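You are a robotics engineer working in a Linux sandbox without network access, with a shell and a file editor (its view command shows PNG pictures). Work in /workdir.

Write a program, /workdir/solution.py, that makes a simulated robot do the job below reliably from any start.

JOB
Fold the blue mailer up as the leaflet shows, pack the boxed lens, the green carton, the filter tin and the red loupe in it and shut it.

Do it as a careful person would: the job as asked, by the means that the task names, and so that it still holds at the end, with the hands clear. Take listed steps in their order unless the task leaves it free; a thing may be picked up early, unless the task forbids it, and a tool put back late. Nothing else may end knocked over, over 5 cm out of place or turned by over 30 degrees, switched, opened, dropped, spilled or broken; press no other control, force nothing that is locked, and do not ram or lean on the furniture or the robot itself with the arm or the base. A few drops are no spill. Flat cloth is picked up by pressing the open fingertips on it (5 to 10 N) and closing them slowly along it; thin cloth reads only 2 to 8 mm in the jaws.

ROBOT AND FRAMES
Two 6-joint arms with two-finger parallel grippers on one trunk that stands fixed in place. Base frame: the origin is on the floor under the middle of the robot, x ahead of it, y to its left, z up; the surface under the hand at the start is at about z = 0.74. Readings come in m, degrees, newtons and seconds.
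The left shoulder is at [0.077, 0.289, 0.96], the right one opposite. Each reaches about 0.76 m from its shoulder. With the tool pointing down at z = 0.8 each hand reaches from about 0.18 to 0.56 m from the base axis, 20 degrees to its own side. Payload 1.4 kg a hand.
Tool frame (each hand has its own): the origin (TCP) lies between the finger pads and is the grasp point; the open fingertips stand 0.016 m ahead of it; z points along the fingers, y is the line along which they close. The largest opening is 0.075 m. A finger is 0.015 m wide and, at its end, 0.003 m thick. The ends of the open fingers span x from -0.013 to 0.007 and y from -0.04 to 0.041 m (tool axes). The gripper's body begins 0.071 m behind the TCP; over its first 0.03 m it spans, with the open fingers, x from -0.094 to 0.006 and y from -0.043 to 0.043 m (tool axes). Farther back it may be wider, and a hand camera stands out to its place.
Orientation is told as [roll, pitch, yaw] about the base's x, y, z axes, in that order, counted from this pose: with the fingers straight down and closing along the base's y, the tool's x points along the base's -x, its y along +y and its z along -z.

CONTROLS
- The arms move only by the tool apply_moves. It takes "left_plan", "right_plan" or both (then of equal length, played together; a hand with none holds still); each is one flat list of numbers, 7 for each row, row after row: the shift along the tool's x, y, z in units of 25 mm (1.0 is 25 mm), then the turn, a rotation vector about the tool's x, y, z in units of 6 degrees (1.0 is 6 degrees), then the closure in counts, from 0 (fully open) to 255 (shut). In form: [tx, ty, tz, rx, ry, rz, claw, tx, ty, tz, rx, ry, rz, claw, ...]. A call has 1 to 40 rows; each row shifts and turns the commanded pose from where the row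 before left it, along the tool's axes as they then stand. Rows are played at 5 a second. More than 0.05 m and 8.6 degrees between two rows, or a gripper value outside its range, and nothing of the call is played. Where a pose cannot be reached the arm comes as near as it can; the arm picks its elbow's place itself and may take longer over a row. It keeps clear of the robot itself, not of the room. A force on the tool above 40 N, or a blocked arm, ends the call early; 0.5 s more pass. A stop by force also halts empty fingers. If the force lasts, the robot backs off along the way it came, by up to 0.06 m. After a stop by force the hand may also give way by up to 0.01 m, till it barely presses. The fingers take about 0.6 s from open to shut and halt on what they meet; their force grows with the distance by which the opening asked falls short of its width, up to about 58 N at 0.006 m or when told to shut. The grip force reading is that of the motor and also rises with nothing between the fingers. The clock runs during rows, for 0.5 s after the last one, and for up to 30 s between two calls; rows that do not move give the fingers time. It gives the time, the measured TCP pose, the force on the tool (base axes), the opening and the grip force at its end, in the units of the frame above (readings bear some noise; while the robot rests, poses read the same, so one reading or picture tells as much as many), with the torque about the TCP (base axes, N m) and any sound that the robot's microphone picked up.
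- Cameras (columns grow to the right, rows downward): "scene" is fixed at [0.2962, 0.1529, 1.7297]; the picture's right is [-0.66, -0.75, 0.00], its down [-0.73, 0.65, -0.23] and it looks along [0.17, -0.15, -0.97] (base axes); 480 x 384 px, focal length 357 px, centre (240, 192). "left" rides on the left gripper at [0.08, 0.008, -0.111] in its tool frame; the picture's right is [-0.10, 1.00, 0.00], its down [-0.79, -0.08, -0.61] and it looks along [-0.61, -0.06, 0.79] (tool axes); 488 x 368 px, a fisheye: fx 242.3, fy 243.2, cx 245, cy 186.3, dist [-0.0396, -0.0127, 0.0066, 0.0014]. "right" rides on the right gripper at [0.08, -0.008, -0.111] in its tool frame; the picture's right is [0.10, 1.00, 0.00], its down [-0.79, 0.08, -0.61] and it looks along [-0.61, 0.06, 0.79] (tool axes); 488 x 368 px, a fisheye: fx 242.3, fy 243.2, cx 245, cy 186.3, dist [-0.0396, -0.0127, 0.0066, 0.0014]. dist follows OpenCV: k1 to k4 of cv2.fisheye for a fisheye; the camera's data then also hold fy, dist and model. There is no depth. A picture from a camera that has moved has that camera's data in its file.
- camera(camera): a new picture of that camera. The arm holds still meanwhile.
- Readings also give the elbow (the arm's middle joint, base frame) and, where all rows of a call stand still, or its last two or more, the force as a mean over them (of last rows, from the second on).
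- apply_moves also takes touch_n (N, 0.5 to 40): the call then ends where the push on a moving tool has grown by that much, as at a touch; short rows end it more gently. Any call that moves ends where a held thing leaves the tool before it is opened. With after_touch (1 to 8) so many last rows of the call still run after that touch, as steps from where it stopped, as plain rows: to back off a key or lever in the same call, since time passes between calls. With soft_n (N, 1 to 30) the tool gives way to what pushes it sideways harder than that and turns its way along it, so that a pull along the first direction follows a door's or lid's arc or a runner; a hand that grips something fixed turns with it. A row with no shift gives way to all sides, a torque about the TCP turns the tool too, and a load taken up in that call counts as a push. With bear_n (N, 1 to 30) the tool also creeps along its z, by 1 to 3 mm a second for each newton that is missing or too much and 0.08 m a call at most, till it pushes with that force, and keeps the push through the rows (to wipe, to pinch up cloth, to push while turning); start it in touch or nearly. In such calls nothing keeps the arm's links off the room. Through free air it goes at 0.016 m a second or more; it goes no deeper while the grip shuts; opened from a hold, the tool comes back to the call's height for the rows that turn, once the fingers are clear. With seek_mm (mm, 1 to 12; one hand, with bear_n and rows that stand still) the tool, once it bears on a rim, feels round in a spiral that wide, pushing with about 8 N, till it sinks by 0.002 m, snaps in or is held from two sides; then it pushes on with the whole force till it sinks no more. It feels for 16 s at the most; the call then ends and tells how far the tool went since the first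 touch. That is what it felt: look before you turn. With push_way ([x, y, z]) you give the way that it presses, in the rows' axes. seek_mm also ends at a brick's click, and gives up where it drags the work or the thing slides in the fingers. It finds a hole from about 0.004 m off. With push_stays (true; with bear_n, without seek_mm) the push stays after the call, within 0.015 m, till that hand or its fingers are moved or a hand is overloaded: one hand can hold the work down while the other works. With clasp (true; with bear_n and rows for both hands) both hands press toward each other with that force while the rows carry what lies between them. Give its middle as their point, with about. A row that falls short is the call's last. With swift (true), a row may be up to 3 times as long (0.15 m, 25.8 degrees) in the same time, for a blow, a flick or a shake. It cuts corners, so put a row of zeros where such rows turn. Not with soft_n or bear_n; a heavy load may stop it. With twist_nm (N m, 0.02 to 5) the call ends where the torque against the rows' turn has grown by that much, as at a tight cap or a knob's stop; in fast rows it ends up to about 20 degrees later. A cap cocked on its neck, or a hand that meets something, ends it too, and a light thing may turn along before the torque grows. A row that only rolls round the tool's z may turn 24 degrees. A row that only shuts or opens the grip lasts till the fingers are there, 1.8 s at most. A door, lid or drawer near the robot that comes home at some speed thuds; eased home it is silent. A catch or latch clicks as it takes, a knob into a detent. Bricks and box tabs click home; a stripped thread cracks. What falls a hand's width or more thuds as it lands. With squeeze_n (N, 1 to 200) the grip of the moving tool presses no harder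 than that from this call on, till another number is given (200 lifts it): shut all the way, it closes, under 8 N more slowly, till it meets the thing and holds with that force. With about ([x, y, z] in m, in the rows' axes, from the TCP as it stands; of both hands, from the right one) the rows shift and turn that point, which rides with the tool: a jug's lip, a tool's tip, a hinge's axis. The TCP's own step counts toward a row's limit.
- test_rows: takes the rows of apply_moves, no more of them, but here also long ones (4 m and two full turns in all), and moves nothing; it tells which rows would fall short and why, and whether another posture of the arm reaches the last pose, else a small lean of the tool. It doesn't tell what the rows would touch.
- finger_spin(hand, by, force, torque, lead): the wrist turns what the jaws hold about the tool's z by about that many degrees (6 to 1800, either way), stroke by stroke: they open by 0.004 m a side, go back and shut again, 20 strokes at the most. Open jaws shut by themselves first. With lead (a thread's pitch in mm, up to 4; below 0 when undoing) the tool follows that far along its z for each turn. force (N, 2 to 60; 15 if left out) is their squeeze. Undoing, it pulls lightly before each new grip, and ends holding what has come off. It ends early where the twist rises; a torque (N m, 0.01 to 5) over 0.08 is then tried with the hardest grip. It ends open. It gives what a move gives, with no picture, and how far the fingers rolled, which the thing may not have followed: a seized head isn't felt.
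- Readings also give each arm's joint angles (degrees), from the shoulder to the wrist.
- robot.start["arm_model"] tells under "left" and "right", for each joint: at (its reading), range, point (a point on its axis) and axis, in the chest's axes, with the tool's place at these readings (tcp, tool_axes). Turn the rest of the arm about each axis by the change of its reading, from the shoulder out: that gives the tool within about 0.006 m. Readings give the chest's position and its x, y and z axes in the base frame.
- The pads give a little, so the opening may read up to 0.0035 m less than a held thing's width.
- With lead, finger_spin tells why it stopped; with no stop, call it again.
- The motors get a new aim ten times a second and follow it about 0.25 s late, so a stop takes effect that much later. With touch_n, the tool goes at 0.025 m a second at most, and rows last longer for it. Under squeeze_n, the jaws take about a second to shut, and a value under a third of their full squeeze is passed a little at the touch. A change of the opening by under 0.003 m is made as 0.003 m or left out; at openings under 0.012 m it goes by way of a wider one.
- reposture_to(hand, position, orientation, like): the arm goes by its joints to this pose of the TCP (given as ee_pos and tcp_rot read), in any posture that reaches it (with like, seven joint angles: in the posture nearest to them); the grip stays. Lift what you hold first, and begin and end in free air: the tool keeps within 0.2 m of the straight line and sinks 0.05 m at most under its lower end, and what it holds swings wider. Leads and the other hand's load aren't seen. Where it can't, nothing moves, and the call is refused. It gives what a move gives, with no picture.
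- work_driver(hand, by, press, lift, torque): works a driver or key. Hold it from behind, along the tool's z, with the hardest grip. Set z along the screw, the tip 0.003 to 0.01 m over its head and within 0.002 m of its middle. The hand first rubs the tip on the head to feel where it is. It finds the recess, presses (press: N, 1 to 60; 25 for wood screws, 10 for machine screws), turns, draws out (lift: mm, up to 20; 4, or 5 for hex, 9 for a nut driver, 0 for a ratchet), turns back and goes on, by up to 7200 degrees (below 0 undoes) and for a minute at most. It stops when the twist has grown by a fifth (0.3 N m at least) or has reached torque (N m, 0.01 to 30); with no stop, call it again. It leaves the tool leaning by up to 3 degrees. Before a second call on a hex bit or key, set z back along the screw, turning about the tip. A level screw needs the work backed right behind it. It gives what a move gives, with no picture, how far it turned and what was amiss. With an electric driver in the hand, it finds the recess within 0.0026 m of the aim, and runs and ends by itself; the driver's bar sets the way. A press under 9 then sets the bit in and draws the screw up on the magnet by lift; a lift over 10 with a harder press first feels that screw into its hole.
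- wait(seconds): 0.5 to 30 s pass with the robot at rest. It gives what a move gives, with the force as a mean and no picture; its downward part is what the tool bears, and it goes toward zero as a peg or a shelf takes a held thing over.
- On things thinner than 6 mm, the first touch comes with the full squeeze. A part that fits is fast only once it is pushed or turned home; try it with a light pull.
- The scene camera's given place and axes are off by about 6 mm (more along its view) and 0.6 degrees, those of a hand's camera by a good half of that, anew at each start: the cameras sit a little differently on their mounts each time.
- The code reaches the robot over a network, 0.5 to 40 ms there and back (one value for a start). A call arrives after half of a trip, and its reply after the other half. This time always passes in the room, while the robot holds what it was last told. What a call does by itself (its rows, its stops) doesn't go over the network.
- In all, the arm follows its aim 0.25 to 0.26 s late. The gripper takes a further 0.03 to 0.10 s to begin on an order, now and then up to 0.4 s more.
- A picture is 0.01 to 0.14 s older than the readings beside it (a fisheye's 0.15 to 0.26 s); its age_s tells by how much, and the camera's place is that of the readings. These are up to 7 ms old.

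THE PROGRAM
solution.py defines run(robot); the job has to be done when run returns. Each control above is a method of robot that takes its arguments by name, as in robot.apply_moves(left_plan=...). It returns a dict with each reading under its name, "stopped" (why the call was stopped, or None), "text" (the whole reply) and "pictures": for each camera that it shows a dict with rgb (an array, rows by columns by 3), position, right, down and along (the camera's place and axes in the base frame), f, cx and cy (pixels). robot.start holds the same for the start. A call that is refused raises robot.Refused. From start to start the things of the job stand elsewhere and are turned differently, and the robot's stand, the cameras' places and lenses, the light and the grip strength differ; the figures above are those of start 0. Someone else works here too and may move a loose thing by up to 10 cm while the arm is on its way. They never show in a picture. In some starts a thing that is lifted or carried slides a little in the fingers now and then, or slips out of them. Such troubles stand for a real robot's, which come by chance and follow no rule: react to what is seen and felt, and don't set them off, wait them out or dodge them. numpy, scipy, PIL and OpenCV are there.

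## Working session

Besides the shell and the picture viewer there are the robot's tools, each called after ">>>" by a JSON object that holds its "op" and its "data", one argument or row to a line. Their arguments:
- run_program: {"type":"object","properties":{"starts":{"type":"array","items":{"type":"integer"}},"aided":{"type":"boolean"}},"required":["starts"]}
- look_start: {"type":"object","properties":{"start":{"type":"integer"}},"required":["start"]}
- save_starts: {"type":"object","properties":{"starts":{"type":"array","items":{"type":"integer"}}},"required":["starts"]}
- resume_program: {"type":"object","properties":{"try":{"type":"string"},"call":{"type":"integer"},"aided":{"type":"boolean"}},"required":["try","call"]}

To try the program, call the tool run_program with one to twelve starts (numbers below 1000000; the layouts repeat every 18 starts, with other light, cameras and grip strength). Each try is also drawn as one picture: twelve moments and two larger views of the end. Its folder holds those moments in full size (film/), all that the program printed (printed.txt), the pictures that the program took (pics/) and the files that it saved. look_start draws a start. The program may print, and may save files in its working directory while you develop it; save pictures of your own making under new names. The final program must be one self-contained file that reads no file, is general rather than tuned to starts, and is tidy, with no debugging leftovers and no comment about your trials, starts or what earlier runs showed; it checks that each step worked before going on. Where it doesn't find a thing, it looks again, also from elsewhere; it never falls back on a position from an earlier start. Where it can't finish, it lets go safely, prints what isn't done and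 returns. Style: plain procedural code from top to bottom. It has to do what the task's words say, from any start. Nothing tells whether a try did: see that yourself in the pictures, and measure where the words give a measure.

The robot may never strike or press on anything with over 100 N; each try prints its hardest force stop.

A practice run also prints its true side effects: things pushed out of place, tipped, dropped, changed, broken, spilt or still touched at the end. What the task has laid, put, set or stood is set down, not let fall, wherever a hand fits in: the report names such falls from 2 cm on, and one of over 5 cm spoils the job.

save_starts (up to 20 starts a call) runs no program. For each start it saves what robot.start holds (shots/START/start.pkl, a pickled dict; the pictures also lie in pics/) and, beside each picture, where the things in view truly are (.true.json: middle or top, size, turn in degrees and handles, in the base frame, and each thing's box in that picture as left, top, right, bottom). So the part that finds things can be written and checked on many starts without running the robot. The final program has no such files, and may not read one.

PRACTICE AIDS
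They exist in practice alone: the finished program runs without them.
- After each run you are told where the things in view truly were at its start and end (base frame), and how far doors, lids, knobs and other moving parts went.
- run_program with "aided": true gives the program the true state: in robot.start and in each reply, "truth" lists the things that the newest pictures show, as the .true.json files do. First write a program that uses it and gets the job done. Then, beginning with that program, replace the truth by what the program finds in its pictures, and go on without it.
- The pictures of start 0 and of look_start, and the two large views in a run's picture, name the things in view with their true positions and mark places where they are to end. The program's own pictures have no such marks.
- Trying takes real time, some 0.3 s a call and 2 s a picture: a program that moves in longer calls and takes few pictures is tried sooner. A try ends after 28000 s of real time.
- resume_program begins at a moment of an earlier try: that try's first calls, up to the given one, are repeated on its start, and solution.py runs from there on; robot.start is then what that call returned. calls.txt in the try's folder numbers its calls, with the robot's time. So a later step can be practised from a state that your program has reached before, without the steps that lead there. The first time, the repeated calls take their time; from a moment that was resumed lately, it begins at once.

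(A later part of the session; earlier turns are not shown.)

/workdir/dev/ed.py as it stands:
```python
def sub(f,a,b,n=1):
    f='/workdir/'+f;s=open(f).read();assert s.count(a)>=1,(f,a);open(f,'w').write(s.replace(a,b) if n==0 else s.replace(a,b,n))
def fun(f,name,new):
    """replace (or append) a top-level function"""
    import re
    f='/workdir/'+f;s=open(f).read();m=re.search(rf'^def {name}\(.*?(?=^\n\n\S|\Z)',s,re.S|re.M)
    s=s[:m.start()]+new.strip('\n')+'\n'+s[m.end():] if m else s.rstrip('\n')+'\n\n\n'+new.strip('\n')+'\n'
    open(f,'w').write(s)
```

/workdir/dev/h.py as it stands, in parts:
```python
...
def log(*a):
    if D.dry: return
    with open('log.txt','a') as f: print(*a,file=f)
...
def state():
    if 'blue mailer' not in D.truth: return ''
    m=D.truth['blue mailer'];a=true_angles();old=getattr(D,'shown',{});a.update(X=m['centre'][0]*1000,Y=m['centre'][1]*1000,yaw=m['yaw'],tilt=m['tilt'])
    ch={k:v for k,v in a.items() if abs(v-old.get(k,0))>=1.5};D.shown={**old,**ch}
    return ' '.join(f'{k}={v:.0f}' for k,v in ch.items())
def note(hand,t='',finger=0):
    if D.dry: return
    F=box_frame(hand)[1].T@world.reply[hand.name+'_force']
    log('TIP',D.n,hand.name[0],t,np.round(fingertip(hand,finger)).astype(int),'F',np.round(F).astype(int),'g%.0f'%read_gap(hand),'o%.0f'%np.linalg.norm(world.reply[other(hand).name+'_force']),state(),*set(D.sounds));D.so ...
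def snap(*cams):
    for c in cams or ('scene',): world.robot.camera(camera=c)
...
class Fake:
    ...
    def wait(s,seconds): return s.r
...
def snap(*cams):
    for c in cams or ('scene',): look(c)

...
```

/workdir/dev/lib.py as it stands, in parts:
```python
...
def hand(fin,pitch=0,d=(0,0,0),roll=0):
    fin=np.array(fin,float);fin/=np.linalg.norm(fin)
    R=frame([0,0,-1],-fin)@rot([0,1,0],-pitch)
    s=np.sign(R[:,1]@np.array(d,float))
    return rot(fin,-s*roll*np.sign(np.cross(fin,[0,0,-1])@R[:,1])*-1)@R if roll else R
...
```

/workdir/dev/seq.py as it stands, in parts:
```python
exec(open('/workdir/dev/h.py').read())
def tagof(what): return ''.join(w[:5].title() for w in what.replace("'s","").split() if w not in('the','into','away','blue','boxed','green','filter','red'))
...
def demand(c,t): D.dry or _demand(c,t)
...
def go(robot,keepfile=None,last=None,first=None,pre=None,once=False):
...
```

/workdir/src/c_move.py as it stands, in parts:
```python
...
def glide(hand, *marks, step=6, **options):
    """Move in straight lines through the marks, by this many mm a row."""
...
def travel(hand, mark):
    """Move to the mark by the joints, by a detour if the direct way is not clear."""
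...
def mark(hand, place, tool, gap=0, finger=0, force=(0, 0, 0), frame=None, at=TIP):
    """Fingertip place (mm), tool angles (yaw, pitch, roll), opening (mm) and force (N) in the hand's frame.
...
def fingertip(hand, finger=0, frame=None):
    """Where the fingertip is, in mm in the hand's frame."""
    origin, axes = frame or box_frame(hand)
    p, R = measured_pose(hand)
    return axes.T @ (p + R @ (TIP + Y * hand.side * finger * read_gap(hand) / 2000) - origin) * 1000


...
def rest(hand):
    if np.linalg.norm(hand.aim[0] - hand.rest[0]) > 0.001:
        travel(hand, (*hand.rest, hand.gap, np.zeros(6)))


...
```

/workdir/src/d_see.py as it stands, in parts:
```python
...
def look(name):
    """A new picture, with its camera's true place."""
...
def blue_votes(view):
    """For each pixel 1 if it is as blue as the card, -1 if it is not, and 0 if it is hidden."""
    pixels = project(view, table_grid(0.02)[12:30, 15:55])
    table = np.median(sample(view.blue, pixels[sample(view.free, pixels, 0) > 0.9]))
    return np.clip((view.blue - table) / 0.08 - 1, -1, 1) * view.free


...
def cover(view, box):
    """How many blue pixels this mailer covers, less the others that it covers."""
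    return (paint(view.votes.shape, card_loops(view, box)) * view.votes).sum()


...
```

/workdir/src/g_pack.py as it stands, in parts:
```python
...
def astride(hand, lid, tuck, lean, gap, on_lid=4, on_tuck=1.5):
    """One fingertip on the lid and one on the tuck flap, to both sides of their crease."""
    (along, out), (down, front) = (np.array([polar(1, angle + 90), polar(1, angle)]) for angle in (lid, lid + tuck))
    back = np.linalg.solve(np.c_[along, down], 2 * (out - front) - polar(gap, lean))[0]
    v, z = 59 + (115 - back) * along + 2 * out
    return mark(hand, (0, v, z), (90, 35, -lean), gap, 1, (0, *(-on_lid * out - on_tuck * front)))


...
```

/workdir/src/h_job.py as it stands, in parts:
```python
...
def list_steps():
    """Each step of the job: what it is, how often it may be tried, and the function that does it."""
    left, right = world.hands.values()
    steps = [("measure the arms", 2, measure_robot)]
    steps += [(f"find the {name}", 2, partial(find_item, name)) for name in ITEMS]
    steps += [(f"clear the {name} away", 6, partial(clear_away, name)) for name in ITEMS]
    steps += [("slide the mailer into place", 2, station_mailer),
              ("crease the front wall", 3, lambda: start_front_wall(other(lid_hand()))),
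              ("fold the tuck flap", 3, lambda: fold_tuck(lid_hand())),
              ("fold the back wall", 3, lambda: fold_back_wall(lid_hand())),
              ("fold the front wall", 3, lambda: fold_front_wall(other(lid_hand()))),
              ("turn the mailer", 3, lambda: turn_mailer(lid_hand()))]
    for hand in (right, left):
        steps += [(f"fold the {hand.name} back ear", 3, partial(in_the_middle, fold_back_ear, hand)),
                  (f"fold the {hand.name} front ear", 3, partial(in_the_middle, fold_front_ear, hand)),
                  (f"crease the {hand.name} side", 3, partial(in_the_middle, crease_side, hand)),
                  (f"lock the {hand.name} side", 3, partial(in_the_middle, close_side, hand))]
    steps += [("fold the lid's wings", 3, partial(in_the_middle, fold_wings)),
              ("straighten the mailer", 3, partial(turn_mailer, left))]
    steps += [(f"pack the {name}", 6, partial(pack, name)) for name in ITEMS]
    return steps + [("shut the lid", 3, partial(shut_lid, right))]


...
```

```bash
cd /workdir; cat src/d_see.py
```

```text
# ---------------------------------------------------------------- seeing

def look(name):
    """A new picture, with its camera's true place."""
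    picture = world.robot.camera(camera=name)["pictures"][name]
    R = Rotation.from_matrix(np.c_[picture["right"], picture["down"], picture["along"]]).as_matrix()
    view = SimpleNamespace(
        R=R, t=np.array(picture["position"]), dist=picture.get("dist") if name != "scene" else None,
        focal=np.array([picture["f"], picture.get("fy", picture["f"])]), centre=np.array([picture["cx"], picture["cy"]]),
        rgb=cv2.GaussianBlur(np.float32(picture["rgb"]), (0, 0), 0.6))
    hand = next((hand for hand in world.hands.values() if hand.name == name), None)
    if hand:
        p, R = read_pose(hand)
        view.q, view.mount = read_joints(hand), (R.T @ view.R, R.T @ (view.t - p))
        view.R, view.t = hand_camera(hand, view)
    else:
        view.R, view.t = nudged(view, world.scene_error)
    balls = [blocking_balls(arm, read_joints(arm), read_gap(arm) / 1000) for arm in world.hands.values()]
    view.free = free_pixels(view, np.vstack(balls))
    view.blue = (view.rgb[..., 2] - view.rgb[..., 0]) / (view.rgb.sum(2) + 30)
    if not hand:
        view.votes = blue_votes(view)
    return view


def hand_camera(hand, view):
    p, R = true_pose(hand, view.q)
    return R @ hand.true.mount_turn @ view.mount[0], p + R @ (view.mount[1] + hand.true.mount_shift)


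def nudged(view, error):
    """The camera's axes and place after a small turn (degrees) and shift (mm)."""
    return from_rotvec(np.radians(error[:3])) @ view.R, view.t + error[3:] / 1000


def blocking_balls(hand, q, gap):
    joints = chain(hand.true, q)[3]
    return np.vstack([arm_balls(hand, q, gap), beads(joints[1], joints[2], 0.055, 6)]) + [0, 0, 0, 0.004]


def free_pixels(view, balls):
    """1 where the picture is not hidden by these balls, else 0."""
    free = np.zeros(view.rgb.shape[:2], np.float32)
    free[4:-4, 4:-4] = 1
    if view.dist is not None:
        free *= np.linalg.norm(np.dstack(np.indices(free.shape))[..., ::-1] - view.centre, axis=2) < 235
    depths = (balls[:, :3] - view.t) @ view.R[:, 2]
    for ball, depth in zip(balls, depths):
        if depth > 0.06:
            radius = view.focal[0] * ball[3] / (depth if view.dist is None else np.linalg.norm(ball[:3] - view.t))
            cv2.circle(free, np.int32(project(view, ball[:3])), int(radius + 1.5), 0, -1)
    return free


def project(view, points, pose=None):
    R, t = pose or (view.R, view.t)
    local = (points - t) @ R
    if view.dist is None:
        return view.centre + view.focal * local[..., :2] / local[..., 2:]
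    aside = np.linalg.norm(local[..., :2], axis=-1, keepdims=True) + 1e-9
    angle = np.minimum(np.arctan2(aside, local[..., 2:]), 1.6)
    return view.centre + view.focal * local[..., :2] / aside * angle * np.polyval([*view.dist[::-1], 1], angle ** 2)


def sample(image, pixels, outside=np.nan):
    """The image's values at these pixels."""
    if image.ndim == 3:
        return np.stack([sample(image[..., k], pixels, outside) for k in range(image.shape[2])], -1)
    return map_coordinates(image, [pixels[..., 1], pixels[..., 0]], order=1, cval=outside)


def descend(errors, x, spread, rounds, scale=np.inf):
    """Least squares with a prior round zero; errors beyond the scale count less. Gives the fit and its covariance."""
    for _ in range(rounds):
        r = errors(x)
        J = np.column_stack([(errors(x + step) - r) / step.sum() for step in np.diag(spread) / 100])
        weighted = J.T / (1 + (r / scale) ** 2)
        covariance = np.linalg.inv(weighted @ J + np.diag(spread ** -2.0))
        x = x - covariance @ (weighted @ r + x / spread ** 2)
    return x, covariance


def paint(shape, loops):
    """A picture of the filled loops."""
    image = np.zeros(shape[:2], np.uint8)
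    for loop in loops:
        cv2.fillPoly(image, [np.int32(loop * 16)], 255, cv2.LINE_AA, 4)
    return np.float32(image) / 255


def card_rims(box, eye):
    """For each panel, points round the face that is turned to the eye."""
    return [PANELS[name].rim @ R.T + t + 0.0015 * R[:, 2] * np.tanh(300 * (eye - t) @ R[:, 2])
            for name, (R, t) in panel_poses(box).items()]


def card_loops(view, box, pose=None):
    """The panels' outlines in the picture."""
    pose = pose or (view.R, view.t)
    return [project(view, rim, pose) for rim in card_rims(box, pose[1])]


def find_edges(view, pixels, normals, reach):
    """How far out along its normal the blue card ends at each pixel; nan where no such edge is seen."""
    offsets = np.arange(-reach - 2.5, reach + 2.6, 0.5)
    lines = pixels[:, None] + offsets[:, None] * normals[:, None]
    blue, colour = sample(view.blue, lines), sample(view.rgb, lines)
    light = colour.mean(2)
    fall = np.nan_to_num(blue[:, :-10] - blue[:, 10:]) * (light[:, 10:] > np.maximum(0.9 * light[:, :-10], 40))
    first = (fall * np.exp(-(offsets[5:-5] / reach) ** 2 / 3)).argmax(1)
    across = np.take_along_axis(colour, (first[:, None] + np.arange(11))[..., None], 1)
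    change = across[:, -1] - across[:, 0]
    outer = np.einsum("nsc,nc->ns", across - across[:, :1], change) / ((change ** 2).sum(1)[:, None] + 1e-6)
    found = offsets[first] + 0.5 * ((1 - np.clip(outer, 0, 1)).sum(1) - 0.5)
    return np.where(fall[np.arange(len(first)), first] > 0.06, found, np.nan)


def fit_outline(view, scene, spread, reaches):
    """Fit the card's outline to the picture. scene(x) gives the mailer and the camera's pose for the unknowns x.

    Gives x, its covariance, and the count and the share of the outline's points that then lie on an edge.
    """
    x = np.zeros(len(spread))
    for reach in reaches:
        loops = card_loops(view, *scene(x))
        pixels, card = np.vstack(loops), paint(view.rgb.shape, loops)
        normals = np.vstack([np.roll(loop, 1, 0) - np.roll(loop, -1, 0) for loop in loops]) @ [[0, 1], [-1, 0]]
        normals /= np.linalg.norm(normals, axis=1)[:, None] + 1e-9
        sides = [np.max([sample(card, pixels + way * far * normals, 1) for far in (2, 3.5, 5)], 0) > 0.3 for way in (1, -1)]
        normals[sides[0]] *= -1
        outline = np.flatnonzero((sides[0] != sides[1]) & (sample(view.free, pixels, 0) > 0.9))
        found = find_edges(view, pixels[outline], normals[outline], reach)
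        used, found = outline[np.isfinite(found)], found[np.isfinite(found)]
        noise = max(reach / 4, 0.6)

        def errors(x):
            return (((np.vstack(card_loops(view, *scene(x))) - pixels)[used] * normals[used]).sum(1) - found) / noise

        x, covariance = descend(errors, x, spread, 3, 1)
    hits = (np.abs(errors(x)) * noise < 1).sum()
    return x, covariance, hits, hits / max(len(outline), 1)


def table_grid(pitch):
    """Points all over the table's top, as rows along x and columns along y."""
    xs, ys = np.meshgrid(np.arange(0.05, 0.9, pitch), np.arange(-0.7, 0.65, pitch), indexing="ij")
    return np.dstack([xs, ys, np.full_like(xs, TABLE)])


def blue_votes(view):
    """For each pixel 1 if it is as blue as the card, -1 if it is not, and 0 if it is hidden."""
    pixels = project(view, table_grid(0.02)[12:30, 15:55])
    table = np.median(sample(view.blue, pixels[sample(view.free, pixels, 0) > 0.9]))
    return np.clip((view.blue - table) / 0.08 - 1, -1, 1) * view.free


def search_mailer(view, box):
    """The place and turn at which a mailer that is folded like this one best covers the blue in the picture."""
    pitch, half = 0.005, 64
    grid = table_grid(pitch)
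    votes, best = np.pad(sample(view.votes, project(view, grid), 0), half), (-np.inf,)
    for yaw in range(-180, 180, 4):
        rims = card_rims(dict(box, x=0.4, y=0, yaw=yaw), view.t)
        shadows = [view.t + (rim - view.t) * (view.t[2] - TABLE) / (view.t[2] - rim[:, 2:]) for rim in rims]
        shape = paint((2 * half + 1,) * 2, [(shadow[:, 1::-1] - [0, 0.4]) / pitch + half for shadow in shadows])
        scores = cv2.matchTemplate(np.float32(votes), shape, cv2.TM_CCORR)
        best = max(best, (scores.max(), *grid.reshape(-1, 3)[scores.argmax(), :2], yaw))
    return dict(box, x=best[1], y=best[2], yaw=best[3])


def cover(view, box):
    """How many blue pixels this mailer covers, less the others that it covers."""
    return (paint(view.votes.shape, card_loops(view, box)) * view.votes).sum()


def scan_mailer(view, box, spreads):
    """Try the unknowns one by one for the values at which the mailer best covers the blue."""
    box, first = dict(box), box

    def score(name, change):
        return cover(view, dict(box, **{name: first.get(name, 0) + change * spreads[name]})) - 6 * change ** 2

    for name in [*spreads] * 2:
        box[name] = first.get(name, 0) + spreads[name] * max(np.linspace(-3, 3, 19), key=lambda change: score(name, change))
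    return box


def fit_mailer(view, box, loose, shift=8):
    """The mailer as the picture shows it, and the share of its outline that fits.

    loose gives the spread of the fold angles that may have changed, shift that of the place in mm.
    """
    spreads = dict(x=shift / 1000, y=shift / 1000, yaw=shift / 2, **loose)
    box = scan_mailer(view, box, spreads)

    def scene(x):
        return dict(box, **{name: box[name] + change for name, change in zip(spreads, x)}), (view.R, view.t)

    x, _, hits, share = fit_outline(view, scene, np.array([*spreads.values()], float), (5, 3, 2, 2))
    return scene(x)[0], share if hits > 40 else 0


def observe(far=False, **loose):
    """Take the mailer's place, and these fold angles, from a new picture. With far, it may lie anywhere on the table."""
    view = look("scene")
    box, share = (world.box, 0) if far else fit_mailer(view, world.box, loose)
    if share < 0.6:
        elsewhere = fit_mailer(view, search_mailer(view, world.box), loose)
        if far or cover(view, elsewhere[0]) > max(1.15 * cover(view, box), 0):
            box, share = elsewhere
    seen(box, share, [])
    demand(share > 0.2, "the mailer is not to be seen")
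    world.box = box
    return view


def confirm(panel, unfolded, **loose):
    """Observe the mailer, and make sure that this panel does not still stand at its former angle."""
    view = observe(**loose)
    former = dict(world.box, **{panel: unfolded})
    change = np.subtract(*(paint(view.votes.shape, card_loops(view, box)) for box in (former, world.box)))
    change *= cv2.erode(np.uint8(np.abs(change) > 0.5), np.ones((3, 3))) * view.free
    log('TIP confirm', panel, round((change * view.votes).sum()), round(np.abs(change).sum()))
    if (change * view.votes).sum() > 15 + 0.3 * np.abs(change).sum():
        world.box = former
        raise Trouble("the picture shows that the card is not folded")


def find_leaflet(view):
    """How far away the leaflet's foot is, to judge by the nearest of its blue drawings."""
    grid = table_grid(0.005)
    card = cv2.dilate(paint(view.rgb.shape, card_loops(view, world.box)), np.ones((7, 7)))
    blue = sample(view.votes - card, project(view, grid), 0) > 0.3
    blue = cv2.erode(np.uint8(blue & (np.abs(grid[..., 1]) < 0.3) & (grid[..., 0] > 0.58)), np.ones((5, 7)))
    return grid[blue > 0, 0].min() - 0.04 if blue.any() else 0.6
```

```bash
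cd /workdir; cat > /tmp/e.py <<'E'
import sys;sys.path.insert(0,'/workdir/dev')
from ed import *
sub('src/d_see.py','''    if not hand:
        view.votes = blue_votes(view)
''','''    view.votes = blue_votes(view)
''')
fun('src/g_pack.py','shut_lid','''def over_lid(hand, v, z, lean, gap=70, load=0):
    return mark(hand, (0, v, z), (90, 35, -lean), gap, 1, (0, 0, -load))


def lid_angle(hand):
    """How far the lid is down, as the hand's camera shows it from the side."""
    travel(hand, mark(hand, (95, -10, 115), (90, 15, 0), OPEN))
    view = look(hand.name)
    covers = {lid: cover(view, dict(world.box, lid=lid, tuck=100 if lid > 60 else 80)) for lid in range(1, 92, 3)}
    world.box["lid"] = max(covers, key=covers.get)
    log('TIP lid', world.box["lid"], [round(covers[k]) for k in (1, 46, 61, 70, 79, 85, 91)], state())
    return world.box["lid"]


def lead_lid_down(hand):
    """Lead the lid down with one finger while the other keeps the tuck flap in."""
    stages = [(0, 105, 0, 42, 0, 2), (15, 110, 3, 40, 3), (30, 114, 6, 38), (45, 117, 12, 38), (58, 120, 20, 38), (67, 120, 25, 38), (75, 118, 28, 38)]
    marks = [astride(hand, *stage) for stage in stages if stage[0] > world.box["lid"] - 15]
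    p, R, gap, _ = marks[0]
    travel(hand, (p + 0.052 * Z + [0.009, 0, 0], R, gap + 0.006, np.zeros(6)))
    glide(hand, (p + 0.015 * Z + [0.009, 0, 0], R, gap + 0.006, np.zeros(6)))
    for pose in marks:
        glide(hand, pose); note(hand, 'astride', 1)
    glide(hand, over_lid(hand, -18, 80, 10, 55, 4))


def shut_lid(hand):
    """Press the lid home and hold it there till the crease has set. Only friction keeps it shut, so see that it stays."""
    if world.troubled and lid_angle(hand) > 80:
        return rest(hand)
    if world.box["lid"] < 60:
        lead_lid_down(hand)
    else:
        travel(hand, over_lid(hand, -18, 125, -5))
    glide(hand, over_lid(hand, -22, 70, -5, load=4))
    glide(hand, over_lid(hand, -24, 60, -5, load=5), over_lid(hand, -24, 60, -5, load=10)); note(hand, 'pressed', 1)
    demand(fingertip(hand, 1)[2] < 65, "the lid does not go down")
    world.box.update(lid=91, tuck=95)
    for _ in range(2):
        world.robot.wait(seconds=30)
    for z, load in ((60, 5), (60, 2), (61, 0), (64, 0), (110, 0)):
        glide(hand, over_lid(hand, -24, z, -5, load=load)); note(hand, 'off', 1)
    world.robot.wait(seconds=10)
    demand(lid_angle(hand) > 80, "the lid has sprung up")
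    rest(hand)
''')
sub('src/h_job.py','("shut the lid", 3,','("shut the lid", 8,')
E
python3 /tmp/e.py; cat > solution.py <<'E'
exec(open('/workdir/dev/seq.py').read())
def pre():
    h=world.hands[-1];snap();lid_angle(h)
    lead_lid_down(h)
    glide(h, over_lid(h, -18, 125, -5))
    lid_angle(h)
def run(robot): go(robot,('110_start42','PackLoupe'),pre=pre)
if __name__=='__main__': go(Fake(6),('110_start42','PackLoupe'))
E
cd /tmp && python3 /workdir/solution.py
```

```text
  near ('ShutLid', 'r', 'tuck') (-8, array([  0, -10, 122]))
```

>>> {"op": "resume_program", "data": {
  "try": "110_start42",
  "call": 682,
  "aided": true
}}

```text
start 42: the program ran to its end; ended at 1666 s after 90 calls; force stops 0; side effects: none; picture: runs/112_start42/film.png
truly, at the start (base frame, m): blue mailer middle [0.503, -0.042, 0.741], turned 75.0 degrees; boxed lens middle [0.471, 0.365, 0.753], turned 113.0 degrees; blue mailer inside top [0.499, -0.041, 0.743], turned 75.0 degrees; green carton middle [0.317, 0.204, 0.751], turned -113.0 degrees; filter tin middle [0.487, -0.36, 0.75], turned -159.0 degrees; red loupe middle [0.326, -0.361, 0.754], turned -73.0 degrees; blue mailer right lid wing middle [0.36, 0.103, 0.741], turned to 0.0 degrees (shut 90.0, open 0.0); blue mailer left back ear middle [0.389, -0.131, 0.741], turned to 0.0 degrees (shut 90.0, open 0.0); blue mailer left lid wing middle [0.307, -0.096, 0.741], turned to 0.0 degrees (shut 90.0, open 0.0); blue mailer left inner wall middle [0.455, -0.222, 0.741], turned to 0.0 degrees (shut 90.0, open 0.0); blue mailer left wall top middle [0.463, -0.191, 0.741], turned to 0.0 degrees (shut 90.0, open 0.0); blue mailer tuck flap middle [0.255, 0.025, 0.741], turned to -0.0 degrees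 (shut 90.0, open 0.0); blue mailer left outer wall middle [0.471, -0.16, 0.741], turned to -0.0 degrees (shut 90.0, open 0.0); blue mailer lid middle [0.334, 0.003, 0.741], turned to -0.0 degrees (shut 90.0, open 0.0); blue mailer right back ear middle [0.449, 0.093, 0.741], turned to 0.0 degrees (shut 90.0, open 0.0); blue mailer back wall middle [0.418, -0.019, 0.741], turned to -0.0 degrees (shut 90.0, open 0.0)
truly, at the end (base frame, m): blue mailer middle [0.442, 0.079, 0.741], turned -60.0 degrees; boxed lens middle [0.45, 0.125, 0.756], turned 114.0 degrees; blue mailer inside top [0.445, 0.081, 0.743], turned -60.0 degrees; green carton middle [0.489, 0.071, 0.754], turned 117.0 degrees; filter tin middle [0.408, 0.096, 0.753], turned -49.0 degrees; red loupe middle [0.441, 0.046, 0.757], turned 42.0 degrees; blue mailer left lid wing middle [0.432, 0.167, 0.857], turned to 94.0 degrees (shut 90.0, open 0.0); blue mailer left wall top middle [0.396, 0.157, 0.799], turned to 92.7 degrees (shut 90.0, open 0.0); blue mailer left outer wall middle [0.395, 0.16, 0.771], turned to 89.5 degrees (shut 90.0, open 0.0); blue mailer left inner wall middle [0.398, 0.154, 0.771], turned to 86.6 degrees (shut 90.0, open 0.0); blue mailer tuck flap middle [0.467, 0.094, 0.911], turned to 93.9 degrees (shut 90.0, open 0.0); blue mailer lid middle [0.491, 0.107, 0.857], turned to 1.6 degrees (shut 90.0, open 0.0); blue mailer back wall middle [0.492, 0.109, 0.771], turned to 90.3 degrees (shut 90.0, open 0.0); blue mailer front wall middle [0.391, 0.05, 0.77], turned to 90.6 degrees (shut 90.0, open 0.0); blue mailer right lid wing middle [0.513, 0.027, 0.857], turned to 93.2 degrees (shut 90.0, open 0.0); blue mailer right wall top middle [0.487, 0.001, 0.799], turned to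 91.2 degrees (shut 90.0, open 0.0)
truly, parts that move: blue mailer right lid wing turns from 90 (shut) to 0 (open) degrees: 0 at the start, 0 to 93.2 on the way, 93.2 at the end; blue mailer left back ear turns from 90 (shut) to 0 (open) degrees: 0 at the start, 0 to 0 on the way, 0 at the end; blue mailer left lid wing turns from 90 (shut) to 0 (open) degrees: 0 at the start, 0 to 94 on the way, 94 at the end; blue mailer left inner wall turns from 90 (shut) to 0 (open) degrees: 0 at the start, 0 to 86.6 on the way, 86.6 at the end; blue mailer left wall top turns from 90 (shut) to 0 (open) degrees: 0 at the start, 0 to 92.7 on the way, 92.7 at the end; blue mailer tuck flap turns from 90 (shut) to 0 (open) degrees: -0 at the start, -0 to 113.7 on the way, 93.9 at the end; blue mailer left outer wall turns from 90 (shut) to 0 (open) degrees: -0 at the start, -0 to 89.5 on the way, 89.5 at the end; blue mailer lid turns from 90 (shut) to 0 (open) degrees: -0 at the start, -1.2 to 2.7 on the way, 1.6 at the end
Trying to shut the lid: the lid has sprung up.
Trying to shut the lid: a pose is out of the right arm's reach.
Trying to shut the lid: a pose is out of the right arm's reach.
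Trying to shut the lid: a pose is out of the right arm's reach.
Trying to shut the lid: a pose is out of the right arm's reach.
Trying to shut the lid: a pose is out of the right arm's reach.
Trying to shut the lid: a pose is out of the right arm's reach.
Trying to shut the lid: a pose is out of the right arm's reach.
```

```bash
cd /workdir; cut -c1-200 runs/112*/log.txt; cat > /tmp/a.py <<'E'
import cv2,glob,numpy as np
ims=[cv2.imread(f) for f in sorted(glob.glob('/workdir/runs/112*/pics/*right.png'))][-3:]
cv2.imwrite('/tmp/v.png',np.hstack(ims))
E
python3 /tmp/a.py
```

```text
TIP lid 4 [6550, 3627, 4885, 5292, 5616, 5704, 5763] front=90 back=90 tuck=88 fearR=90 bearR=90 outerR=90 topR=91 innerR=88 wingR=90 fearL=90 bearL=90 outerL=90 topL=93 innerL=87 wingL=94 X=418 Y=19 y
TIP 689 r astride [  0  71 170] F [1 1 4] g44 o1 tuck=114 wingR=93 X=434 Y=32 yaw=-77
TIP 690 r astride [  6  17 134] F [-1  2  1] g41 o1 tuck=95
TIP 691 r astride [  9  -6 113] F [-2  2  0] g38 o1 
TIP 692 r astride [ 12 -17  94] F [-1  1  0] g38 o1 
TIP 693 r astride [ 13 -23  79] F [-1  1 -1] g38 o1 
TIP 694 r astride [ 14 -25  71] F [-1  0  0] g38 o1 
TIP 695 r astride [ 16 -27  59] F [0 0 0] g38 o1 
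TIP lid 1 [25, -3416, -1858, -1574, -1330, -1233, -1135] 
TIP 702 r astride [  0  64 164] F [-1  2  2] g41 o1 lid=3 tuck=113 X=442 Y=36 yaw=-73
TIP 703 r astride [  7  18 133] F [ 0  1 -1] g41 o1 lid=1 tuck=94
TIP 704 r astride [  9  -6 112] F [-2  2  0] g38 o1 
TIP 705 r astride [ 12 -17  94] F [-1  2  0] g38 o0 
TIP 706 r astride [ 16 -24  77] F [0 0 0] g38 o0 
TIP 707 r astride [ 14 -25  70] F [-1  0  1] g38 o0 
TIP 708 r astride [ 15 -27  58] F [1 0 1] g38 o1 
TIP 711 r pressed [ 27 -42  24] F [-1  1  1] g70 o1 
TIP 714 r off [ 22 -41  25] F [0 1 0] g70 o0 
TIP 715 r off [ 13 -36  35] F [-1  0  0] g70 o0 
TIP 716 r off [  8 -32  47] F [ 1  0 -2] g70 o1 
TIP 717 r off [  3 -28  60] F [ 0  0 -1] g70 o1 
TIP 718 r off [  1 -24 106] F [-1  0  0] g70 o1 
TIP lid 1 [-2125, -5194, -3689, -3461, -3228, -3122, -3012] 
TIP retry ShutLid call 721: the lid has sprung up | demand:31 < demand:10 < shut_lid:221 l:[ 351. -106.  167.] g62 r:[ 96. -10. 114.] g75 
TIP seen 0.76 n0 x+1.0 y+1.3 yaw-1.9
TIP resync right 8 7
TIP lid 1 [7773, 4690, 5804, 6187, 6566, 6758, 6832] tuck=98 X=444 Y=45 yaw=-70
TIP retry ShutLid call 729: a pose is out of the right arm's reach | travel:207 < lead_lid_down:197 < shut_lid:209 l:[343. -30. 167.] g75 r:[101.  -7. 118.] g75 
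TIP seen 0.80 n0 x+0.6 y+0.9 yaw-1.1
TIP resync right 9 8
TIP lid 1 [8243, 5067, 6260, 6670, 7052, 7243, 7315] Y=53 yaw=-68
TIP retry ShutLid call 737: a pose is out of the right arm's reach | travel:207 < lead_lid_down:197 < shut_lid:209 l:[336. -14. 167.] g75 r:[102.  -9. 119.] g75 
TIP seen 0.81 n0 x+0.4 y+0.8 yaw-0.9
TIP resync right 9 8
TIP lid 1 [8341, 5097, 6282, 6682, 7066, 7282, 7369] Y=61 yaw=-65
TIP retry ShutLid call 745: a pose is out of the right arm's reach | travel:207 < lead_lid_down:197 < shut_lid:209 l:[328.  -2. 167.] g75 r:[102.  -9. 120.] g75 
TIP seen 0.79 n0 x+0.6 y+0.8 yaw-1.2
TIP resync right 7 7
TIP lid 1 [8039, 4932, 6135, 6534, 6904, 7096, 7175] X=442 Y=70 yaw=-63
TIP retry ShutLid call 753: a pose is out of the right arm's reach | travel:207 < lead_lid_down:197 < shut_lid:209 l:[321.   7. 167.] g75 r:[101. -10. 120.] g75 
TIP seen 0.81 n0 x+0.6 y+0.7 yaw-1.5
TIP resync right 8 8
TIP lid 1 [7673, 4631, 5668, 6065, 6411, 6564, 6634] Y=79 yaw=-60
TIP retry ShutLid call 761: a pose is out of the right arm's reach | travel:207 < lead_lid_down:197 < shut_lid:209 l:[312.  17. 167.] g75 r:[101.  -8. 120.] g75 
TIP seen 0.82 n0 x+0.3 y+0.8 yaw-1.0
TIP retry ShutLid call 766: a pose is out of the right arm's reach | travel:207 < lid_angle:184 < shut_lid:206 l:[302.  30. 167.] g75 r:[ 326. -340.  169.] g75 tuck=94
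TIP seen 0.81 n0 x+0.3 y+0.8 yaw-0.9
TIP retry ShutLid call 769: a pose is out of the right arm's reach | travel:207 < lid_angle:184 < shut_lid:206 l:[302.  30. 167.] g75 r:[ 326. -341.  169.] g75 
TIP seen 0.81 n0 x+0.4 y+0.8 yaw-0.9
TIP FAIL ShutLid
```

View /tmp/v.png

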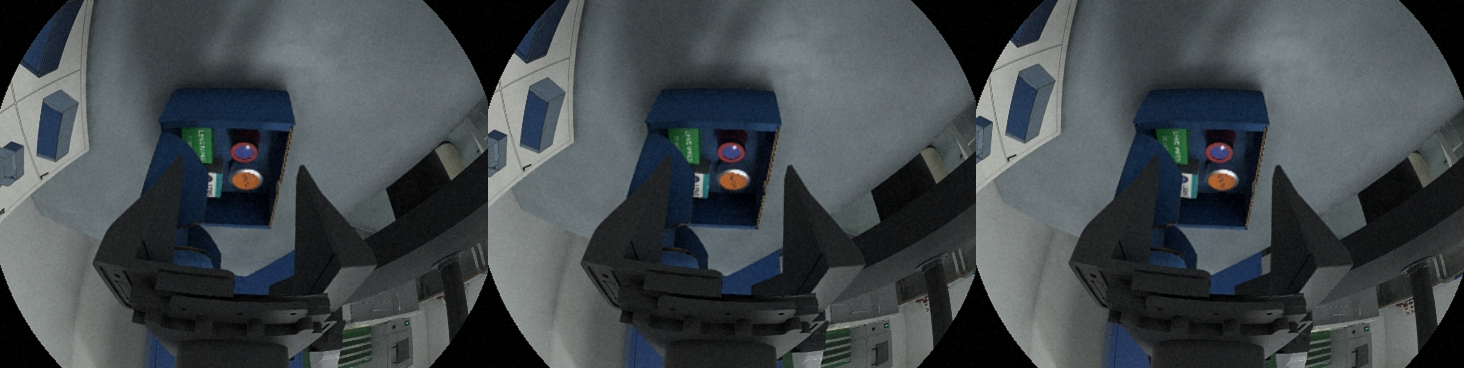

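```bash
cd /workdir; cat > /tmp/e.py <<'E'
import sys;sys.path.insert(0,'/workdir/dev')
from ed import *
sub('src/g_pack.py','mark(hand, (95, -10, 115), (90, 15, 0), OPEN)','mark(hand, (150, -20, 115), (90, 20, 0), OPEN)')
sub('src/g_pack.py','''    demand(fingertip(hand, 1)[2] < 65, "the lid does not go down")''','''    demand(50 < fingertip(hand, 1)[2] < 65, "the finger does not come to rest on a shut lid")''')
E
python3 /tmp/e.py; cat >> solution.py <<'E'
if __name__=='__main__': go(Fake(6),('110_start42','PackLoupe'),pre=pre)
E
cd /tmp && python3 /workdir/solution.py; sed -n '/^def in_place/,/^def fold_back_ear/p' /workdir/src/f_fold.py | head -70
```

```text
  near ('ShutLid', 'r', 'tuck') (-8, array([  0, -10, 122]))
TIP FAIL IndexError list index out of range | lead_lid_down:196 < pre:4 |  l:[ 351. -104.  172.] F[0.1, -0.5, -0.4] q[-14.  -3. 118.  50.  90.  -0.]  r:[150. -20. 115.] F[0.3, -0.8, 0.2] q[ 22.  21. 103.  48.  72. -62.]
  near ('ShutLid', 'r', 'tuck') (-8, array([  0, -10, 122]))
def in_place():
    box = world.box
    return np.hypot(box["x"] - max(0.39, world.far - 0.372), box["y"]) < 0.025 and abs(wrap(box["yaw"] + 90)) < 6


def turn_mailer(hand):
    """Unless the mailer stands in the middle with its lid away from the robot, take its front wall and slide it there."""
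    if in_place():
        return
    box = world.box
    first = np.array([box["x"], box["y"], wrap(box["yaw"] + 90) - 90 * hand.side])
    last = np.array([max(0.39, world.far - 0.372), 0, -90 * hand.side])

    def grip(z, gap, share=0):
        frame = own_frame(hand, *(first + (last - first) * share))
        return mark(hand, (-62, -28, z), (0, 20, 0), gap, frame=frame)

    travel(hand, grip(100, 45))
    glide(hand, grip(28, 45), step=12)
    pinch(hand, grip(28, 0))
    glide(hand, *(grip(32, 0, share) for share in np.linspace(0, 1, 19)), grip(28, 0, 1), step=8)
    note(hand, 'carried')
    box.update(x=last[0], y=0, yaw=-90)
    glide(hand, *[grip(28, 45, 1)] * 3, grip(100, 45, 1), step=12)
    rest(hand)
    observe(back=2)
    demand(in_place(), "the mailer has not come along")


def hold_front(hand, load=12, push=0, lift=0):
    """Take the front wall, which sets it upright, and press the mailer down by it, or lift it by so many mm."""
    def grip(v, z, gap, force=(0, 0, 0)):
        return mark(hand, (30, v, z), (90, 38, 0), gap, force=force)

    if not hand.holds:
        travel(hand, grip(-65, 95, 45))
        glide(hand, grip(-63, 25, 45), step=12)
        pinch(hand, grip(-59, 25, 0))
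        world.box["front"], hand.holds = 90, "front"
    glide(hand, grip(-59, 25 + lift, 0), grip(-58, 25 + lift, 0, (-push, 0, -load)))
    note(hand, 'front')


def leave_front(hand):
    hand.holds = None
    glide(hand, shifted(hand), *[shifted(hand, gap=35)] * 3)
    glide(hand, shifted(hand, (0, -3, 75)), step=15)
    rest(hand)


def turn_ear(hand, end, stations):
    """Lead an ear round its upright crease with the shut fingertips. A station: the ear's angle, the tool's angles."""
    marks = []
    for angle, tool in stations:
        cos, sin = polar(1, angle)
        marks.append(mark(hand, (90 + 38 * cos + 5 * sin, end * (61 - 38 * sin + 5 * cos), 18), tool))
    glide(hand, marks[0])
    follow(hand, *marks[1:], most=5)
    tool = stations[-4][1]
    glide(hand, *marks[-2:-5:-1], mark(hand, (135, end * 10, 18), tool), mark(hand, (150, -10, 90), tool), step=10)
    note(hand, 'left')


def fold_back_ear(hand):
```

>>> {"op": "resume_program", "data": {
  "try": "110_start42",
  "call": 682,
  "aided": true
}}

```text
start 42: the program ran to its end; ended at 2341 s after 224 calls; force stops 0; side effects: none; picture: runs/113_start42/film.png
truly, at the start (base frame, m): blue mailer middle [0.503, -0.042, 0.741], turned 75.0 degrees; boxed lens middle [0.471, 0.365, 0.753], turned 113.0 degrees; blue mailer inside top [0.499, -0.041, 0.743], turned 75.0 degrees; green carton middle [0.317, 0.204, 0.751], turned -113.0 degrees; filter tin middle [0.487, -0.36, 0.75], turned -159.0 degrees; red loupe middle [0.326, -0.361, 0.754], turned -73.0 degrees; blue mailer right lid wing middle [0.36, 0.103, 0.741], turned to 0.0 degrees (shut 90.0, open 0.0); blue mailer left back ear middle [0.389, -0.131, 0.741], turned to 0.0 degrees (shut 90.0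, open 0.0); blue mailer left lid wing middle [0.307, -0.096, 0.741], turned to 0.0 degrees (shut 90.0, open 0.0); blue mailer left inner wall middle [0.455, -0.222, 0.741], turned to 0.0 degrees (shut 90.0, open 0.0); blue mailer left wall top middle [0.463, -0.191, 0.741], turned to 0.0 degrees (shut 90.0, open 0.0); blue mailer tuck flap middle [0.255, 0.025, 0.741], turned to -0.0 degrees (shut 90.0, open 0.0); blue mailer left outer wall middle [0.471, -0.16, 0.741], turned to -0.0 degrees (shut 90.0, open 0.0); blue mailer lid middle [0.334, 0.003, 0.741], turned to -0.0 degrees (shut 90.0, open 0.0); blue mailer right back ear middle [0.449, 0.093, 0.741], turned to 0.0 degrees (shut 90.0, open 0.0); blue mailer back wall middle [0.418, -0.019, 0.741], turned to -0.0 degrees (shut 90.0, open 0.0)
truly, at the end (base frame, m): blue mailer middle [0.424, 0.007, 0.741], turned -91.0 degrees; boxed lens middle [0.454, 0.043, 0.756], turned 83.0 degrees; blue mailer inside top [0.428, 0.007, 0.743], turned -91.0 degrees; green carton middle [0.461, -0.024, 0.754], turned 87.0 degrees; filter tin middle [0.404, 0.039, 0.753], turned -80.0 degrees; red loupe middle [0.408, -0.022, 0.757], turned 12.0 degrees; blue mailer left wall top middle [0.425, 0.097, 0.799], turned to 92.6 degrees (shut 90.0, open 0.0); blue mailer left lid wing middle [0.422, 0.088, 0.816], turned to 94.0 degrees (shut 90.0, open 0.0); blue mailer left outer wall middle [0.425, 0.101, 0.771], turned to 89.5 degrees (shut 90.0, open 0.0); blue mailer left inner wall middle [0.424, 0.094, 0.771], turned to 86.7 degrees (shut 90.0, open 0.0); blue mailer right wall top middle [0.423, -0.083, 0.799], turned to 91.1 degrees (shut 90.0, open 0.0); blue mailer right lid wing middle [0.42, -0.075, 0.815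], turned to 90.6 degrees (shut 90.0, open 0.0); blue mailer right outer wall middle [0.423, -0.086, 0.771], turned to 89.5 degrees (shut 90.0, open 0.0); blue mailer right inner wall middle [0.423, -0.079, 0.771], turned to 88.2 degrees (shut 90.0, open 0.0); blue mailer tuck flap middle [0.367, 0.008, 0.85], turned to 70.0 degrees (shut 90.0, open 0.0); blue mailer lid middle [0.434, 0.007, 0.832], turned to 54.1 degrees (shut 90.0, open 0.0)
truly, parts that move: blue mailer right lid wing turns from 90 (shut) to 0 (open) degrees: 0 at the start, 0 to 90.6 on the way, 90.6 at the end; blue mailer left back ear turns from 90 (shut) to 0 (open) degrees: 0 at the start, 0 to 0 on the way, 0 at the end; blue mailer left lid wing turns from 90 (shut) to 0 (open) degrees: 0 at the start, 0 to 94 on the way, 94 at the end; blue mailer left inner wall turns from 90 (shut) to 0 (open) degrees: 0 at the start, 0 to 86.7 on the way, 86.7 at the end; blue mailer left wall top turns from 90 (shut) to 0 (open) degrees: 0 at the start, 0 to 92.7 on the way, 92.6 at the end; blue mailer tuck flap turns from 90 (shut) to 0 (open) degrees: -0 at the start, -0 to 110.3 on the way, 70 at the end; blue mailer left outer wall turns from 90 (shut) to 0 (open) degrees: -0 at the start, -0 to 89.5 on the way, 89.5 at the end; blue mailer lid turns from 90 (shut) to 0 (open) degrees: -0 at the start, -1.3 to 86.7 on the way, 54.1 at the end
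Trying to shut the lid: the lid has sprung up.
Trying to shut the lid: the lid has sprung up.
Trying to shut the lid: the lid has sprung up.
Trying to shut the lid: the lid has sprung up.
Trying to shut the lid: the lid has sprung up.
Trying to shut the lid: the lid has sprung up.
Trying to shut the lid: the lid has sprung up.
Trying to shut the lid: the lid has sprung up.
```

```bash
cd /workdir; cut -c1-200 runs/113*/log.txt; cat > /tmp/a.py <<'E'
import cv2,glob,numpy as np
ims=[cv2.imread(f) for f in sorted(glob.glob('/workdir/runs/113*/pics/*right.png'))][-3:]
cv2.imwrite('/tmp/v.png',np.hstack(ims))
E
python3 /tmp/a.py
```

```text
TIP lid 1 [7301, 4963, 5724, 6091, 6444, 6739, 6865] front=90 back=90 tuck=74 fearR=90 bearR=90 outerR=90 topR=91 innerR=88 wingR=90 fearL=90 bearL=90 outerL=90 topL=93 innerL=87 wingL=94 X=416 Y=3 ya
TIP 689 r astride [ -2  64 162] F [-1  2  2] g44 o1 lid=3 tuck=110
TIP 690 r astride [ -1  36 151] F [-1  3  3] g41 o1 lid=14
TIP 691 r astride [ -1  11 132] F [-2  3  2] g38 o1 lid=33
TIP 692 r astride [  0  -7 111] F [-1  1  3] g38 o1 lid=51 tuck=107
TIP 693 r astride [  2 -16  94] F [-1  0  1] g38 o1 lid=66 tuck=105
TIP 694 r astride [  2 -20  83] F [-2 -1  2] g38 o1 lid=73
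TIP 695 r astride [  3 -22  72] F [0 0 2] g38 o1 lid=81
TIP lid 49 [7870, 10372, 10012, 9663, 9263, 9099, 9105] lid=44 tuck=93
TIP 702 r astride [  8 -13 103] F [0 1 1] g38 o1 lid=60 tuck=95
TIP 703 r astride [ 10 -21  86] F [0 0 1] g38 o1 lid=72 tuck=90
TIP 704 r astride [  9 -25  76] F [ 1 -2  7] g39 o1 lid=79 tuck=84
TIP 705 r astride [ 10 -26  73] F [ 6 -7 14] g39 o0 tuck=82
TIP 708 r pressed [  7 -19  63] F [ 4 -3 16] g69 o1 lid=86 tuck=54
TIP 711 r off [  5 -17  63] F [ 3 -1 12] g70 o1 tuck=46
TIP 712 r off [  6 -18  63] F [ 4 -2  8] g70 o1 
TIP 713 r off [  6 -17  64] F [3 0 6] g70 o1 
TIP 714 r off [  4 -18  67] F [ 1 -1  1] g70 o0 lid=84 tuck=66
TIP 715 r off [  1 -19 110] F [-1  1 -1] g70 o1 lid=58 tuck=72
TIP lid 55 [7517, 9985, 9646, 9356, 8979, 8784, 8765] lid=54
TIP retry ShutLid call 718: the lid has sprung up | demand:31 < demand:10 < shut_lid:221 l:[ 352. -106.  167.] g62 r:[150. -21. 112.] g74 
TIP seen 0.77 n0 x-1.1 y-1.7 yaw-1.2 tuck+22(73)
TIP lid 52 [7468, 10372, 9818, 9483, 9112, 8945, 8945] 
TIP 728 r astride [ 10 -15 100] F [-1  1  1] g40 o1 lid=68 tuck=75
TIP 729 r astride [ 10 -21  83] F [-2  2  2] g40 o0 lid=75 tuck=80
TIP 730 r astride [ 11 -24  73] F [ 2 -1  4] g40 o1 lid=81
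TIP 731 r astride [ 11 -27  72] F [ 4 -6 12] g38 o0 back=91
TIP 734 r pressed [  7 -17  63] F [ 4 -1 16] g70 o1 lid=86 tuck=53 X=418
TIP 737 r off [  7 -18  63] F [ 4 -2 13] g70 o1 tuck=45
TIP 738 r off [  7 -17  63] F [ 4 -2  9] g70 o0 
TIP 739 r off [  6 -15  65] F [3 1 3] g70 o1 tuck=50
TIP 740 r off [  4 -16  67] F [0 0 0] g70 o1 tuck=61
TIP 741 r off [  2 -20 108] F [ 0  0 -1] g70 o0 lid=59 tuck=71
TIP lid 52 [7276, 10034, 9549, 9234, 8861, 8675, 8661] lid=54
TIP retry ShutLid call 744: the lid has sprung up | demand:31 < demand:10 < shut_lid:221 l:[ 355. -102.  166.] g75 r:[151. -20. 114.] g75 
TIP seen 0.72 n0 x-1.5 y-1.8 yaw-1.2 tuck+24(71)
TIP lid 52 [7368, 10286, 9707, 9382, 9010, 8831, 8823] 
TIP 754 r astride [ 10 -12 102] F [0 1 1] g38 o0 lid=71
TIP 755 r astride [ 12 -24  80] F [0 0 0] g38 o1 lid=77 tuck=79
TIP 756 r astride [ 12 -26  72] F [ 1 -3  5] g38 o1 lid=82
TIP 757 r astride [ 12 -26  71] F [ 6 -7 14] g39 o1 
TIP 760 r pressed [  7 -17  63] F [ 4 -2 16] g70 o0 lid=86 tuck=53
TIP 763 r off [  7 -17  62] F [ 5 -2 12] g70 o1 tuck=45
TIP 764 r off [  7 -16  64] F [ 3 -1  7] g70 o1 
TIP 765 r off [  7 -16  64] F [ 3 -1  4] g70 o1 
TIP 766 r off [  3 -16  68] F [1 1 1] g70 o1 tuck=65
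TIP 767 r off [  2 -19 108] F [-1  1  0] g70 o1 lid=59 tuck=71
TIP lid 52 [7255, 10063, 9518, 9183, 8799, 8617, 8606] lid=54
TIP retry ShutLid call 770: the lid has sprung up | demand:31 < demand:10 < shut_lid:221 l:[ 355. -102.  166.] g75 r:[151. -19. 112.] g75 
TIP seen 0.73 n0 x-1.4 y-1.8 yaw-1.0 tuck+24(71)
TIP lid 52 [7380, 10295, 9717, 9403, 9024, 8843, 8836] 
TIP 780 r astride [ 11 -12 100] F [1 0 0] g38 o1 lid=72
TIP 781 r astride [ 12 -23  80] F [0 0 1] g38 o1 lid=77 tuck=80
TIP 782 r astride [ 12 -25  72] F [ 2 -1  4] g38 o1 lid=82
TIP 783 r astride [ 12 -26  71] F [ 5 -7 12] g39 o1 
TIP 786 r pressed [  8 -17  63] F [ 2 -1 16] g70 o1 lid=86 tuck=52
TIP 789 r off [  8 -17  62] F [ 5 -1 13] g70 o1 tuck=44
TIP 790 r off [  7 -16  64] F [ 3 -1  9] g70 o0 
TIP 791 r off [  7 -16  64] F [2 0 6] g70 o1 
TIP 792 r off [  6 -16  66] F [2 0 1] g70 o0 tuck=58
TIP 793 r off [  4 -20 108] F [ 0  0 -1] g70 o0 lid=59 tuck=70
TIP lid 52 [7072, 9811, 9252, 8936, 8552, 8371, 8355] lid=54
TIP retry ShutLid call 796: the lid has sprung up | demand:31 < demand:10 < shut_lid:221 l:[ 355. -101.  166.] g75 r:[153. -21. 113.] g75 
TIP seen 0.74 n0 x-1.3 y-1.8 yaw-1.1 tuck+25(70)
TIP lid 52 [7129, 10054, 9462, 9134, 8759, 8588, 8589] 
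TIP 806 r astride [ 10 -11 100] F [1 0 1] g38 o1 lid=72
TIP 807 r astride [ 12 -23  80] F [-1  1  2] g38 o0 lid=77 tuck=78
TIP 808 r astride [ 13 -25  72] F [ 2 -1  6] g38 o1 lid=82
TIP 809 r astride [ 12 -26  71] F [ 5 -6 14] g39 o1 
TIP 812 r pressed [  9 -18  63] F [ 3 -2 16] g70 o1 lid=86 tuck=52
TIP 815 r off [  8 -17  63] F [ 3 -1 12] g70 o1 tuck=44 Y=5
TIP 816 r off [  8 -17  63] F [ 3 -2  9] g70 o1 
TIP 817 r off [  8 -16  64] F [3 0 5] g70 o1 
TIP 818 r off [  8 -16  65] F [1 0 2] g70 o0 tuck=52
TIP 819 r off [  4 -18 107] F [-1  0  0] g70 o1 lid=60 tuck=70
TIP lid 52 [6988, 9775, 9243, 8925, 8547, 8350, 8334] lid=54
TIP retry ShutLid call 822: the lid has sprung up | demand:31 < demand:10 < shut_lid:221 l:[ 354. -102.  166.] g75 r:[153. -20. 112.] g75 
TIP seen 0.72 n0 x-1.8 y-1.6 yaw-1.3 tuck+25(70)
TIP lid 52 [7002, 9954, 9374, 9044, 8668, 8495, 8492] 
TIP 832 r astride [ 11 -13  99] F [-1  0  1] g38 o1 lid=72
TIP 833 r astride [ 14 -22  80] F [0 1 2] g38 o1 lid=77 tuck=79
TIP 834 r astride [ 13 -24  73] F [ 1 -1  6] g38 o0 lid=82
TIP 835 r astride [ 14 -25  71] F [ 5 -7 15] g39 o0 
TIP 838 r pressed [  9 -17  63] F [ 3 -3 17] g70 o1 lid=86 tuck=52 X=421
TIP 841 r off [  9 -16  63] F [ 3 -2  9] g70 o1 tuck=44
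TIP 842 r off [  8 -16  63] F [ 3 -1  8] g70 o0 
TIP 843 r off [  8 -15  64] F [ 3 -1  5] g70 o0 tuck=46
TIP 844 r off [  7 -14  66] F [1 0 2] g70 o1 tuck=57
TIP 845 r off [  5 -18 106] F [ 0 -1  0] g70 o1 lid=60 tuck=70
TIP resync right 5 4
TIP lid 52 [6835, 9546, 9026, 8708, 8332, 8149, 8125] lid=54
TIP retry ShutLid call 849: the lid has sprung up | demand:31 < demand:10 < shut_lid:221 l:[ 353. -104.  166.] g75 r:[154. -21. 113.] g75 
TIP seen 0.73 n0 x-1.6 y-1.6 yaw-0.3 tuck+25(70)
TIP lid 52 [7276, 10214, 9642, 9311, 8937, 8752, 8748] 
TIP 859 r astride [ 11 -15 101] F [-1  1  0] g38 o1 lid=70 tuck=72
TIP 860 r astride [ 12 -23  82] F [0 0 0] g38 o0 lid=76 tuck=78
TIP 861 r astride [ 12 -25  73] F [ 1 -1  5] g38 o0 lid=82
TIP 862 r astride [ 12 -26  71] F [ 5 -6 13] g39 o0 
TIP 865 r pressed [  8 -18  63] F [ 3 -1 15] g70 o1 lid=86 tuck=54
TIP 868 r off [  8 -19  63] F [ 3 -2 12] g70 o1 tuck=44
TIP 869 r off [  8 -19  63] F [ 4 -2  8] g70 o0 
TIP 870 r off [  8 -18  64] F [ 2 -1  5] g70 o1 
TIP 871 r off [  5 -17  67] F [1 1 1] g70 o1 tuck=63
TIP 872 r off [  3 -21 108] F [ 0  0 -1] g70 o1 lid=60 tuck=70
TIP lid 52 [7197, 9938, 9407, 9074, 8694, 8511, 8492] lid=54
TIP retry ShutLid call 875: the lid has sprung up | demand:31 < demand:10 < shut_lid:221 l:[ 352. -106.  166.] g75 r:[150. -20. 112.] g75 
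TIP seen 0.76 n0 x-1.7 y-1.5 yaw-0.7 tuck+25(70)
TIP lid 52 [7509, 10282, 9799, 9477, 9106, 8930, 8917] 
TIP 885 r astride [ 11 -16 101] F [ 0 -1  1] g38 o1 lid=69 tuck=73
TIP 886 r astride [ 11 -23  81] F [-1  0  2] g38 o0 lid=76 tuck=78
TIP 887 r astride [ 11 -26  73] F [-1  0  2] g38 o1 lid=82
TIP 888 r astride [ 12 -27  70] F [ 3 -6  8] g39 o1 
TIP 891 r pressed [  7 -18  63] F [ 4 -1 17] g69 o1 lid=86 tuck=52 X=424 Y=7
TIP 894 r off [  7 -17  63] F [ 3  1 10] g70 o1 tuck=44
TIP 895 r off [  7 -18  63] F [ 3 -2  8] g70 o0 
TIP 896 r off [  7 -17  64] F [2 0 4] g70 o0 
TIP 897 r off [  4 -18  67] F [1 0 1] g70 o1 lid=85 tuck=65
TIP 898 r off [  4 -21 108] F [1 1 0] g70 o1 lid=60 tuck=70
TIP lid 52 [6888, 9545, 9028, 8691, 8306, 8110, 8094] lid=54
TIP retry ShutLid call 901: the lid has sprung up | demand:31 < demand:10 < shut_lid:221 l:[ 351. -108.  166.] g75 r:[151. -21. 112.] g74 
TIP seen 0.72 n0 x-1.7 y-1.8 yaw-0.5 tuck+25(70)
TIP FAIL ShutLid
```

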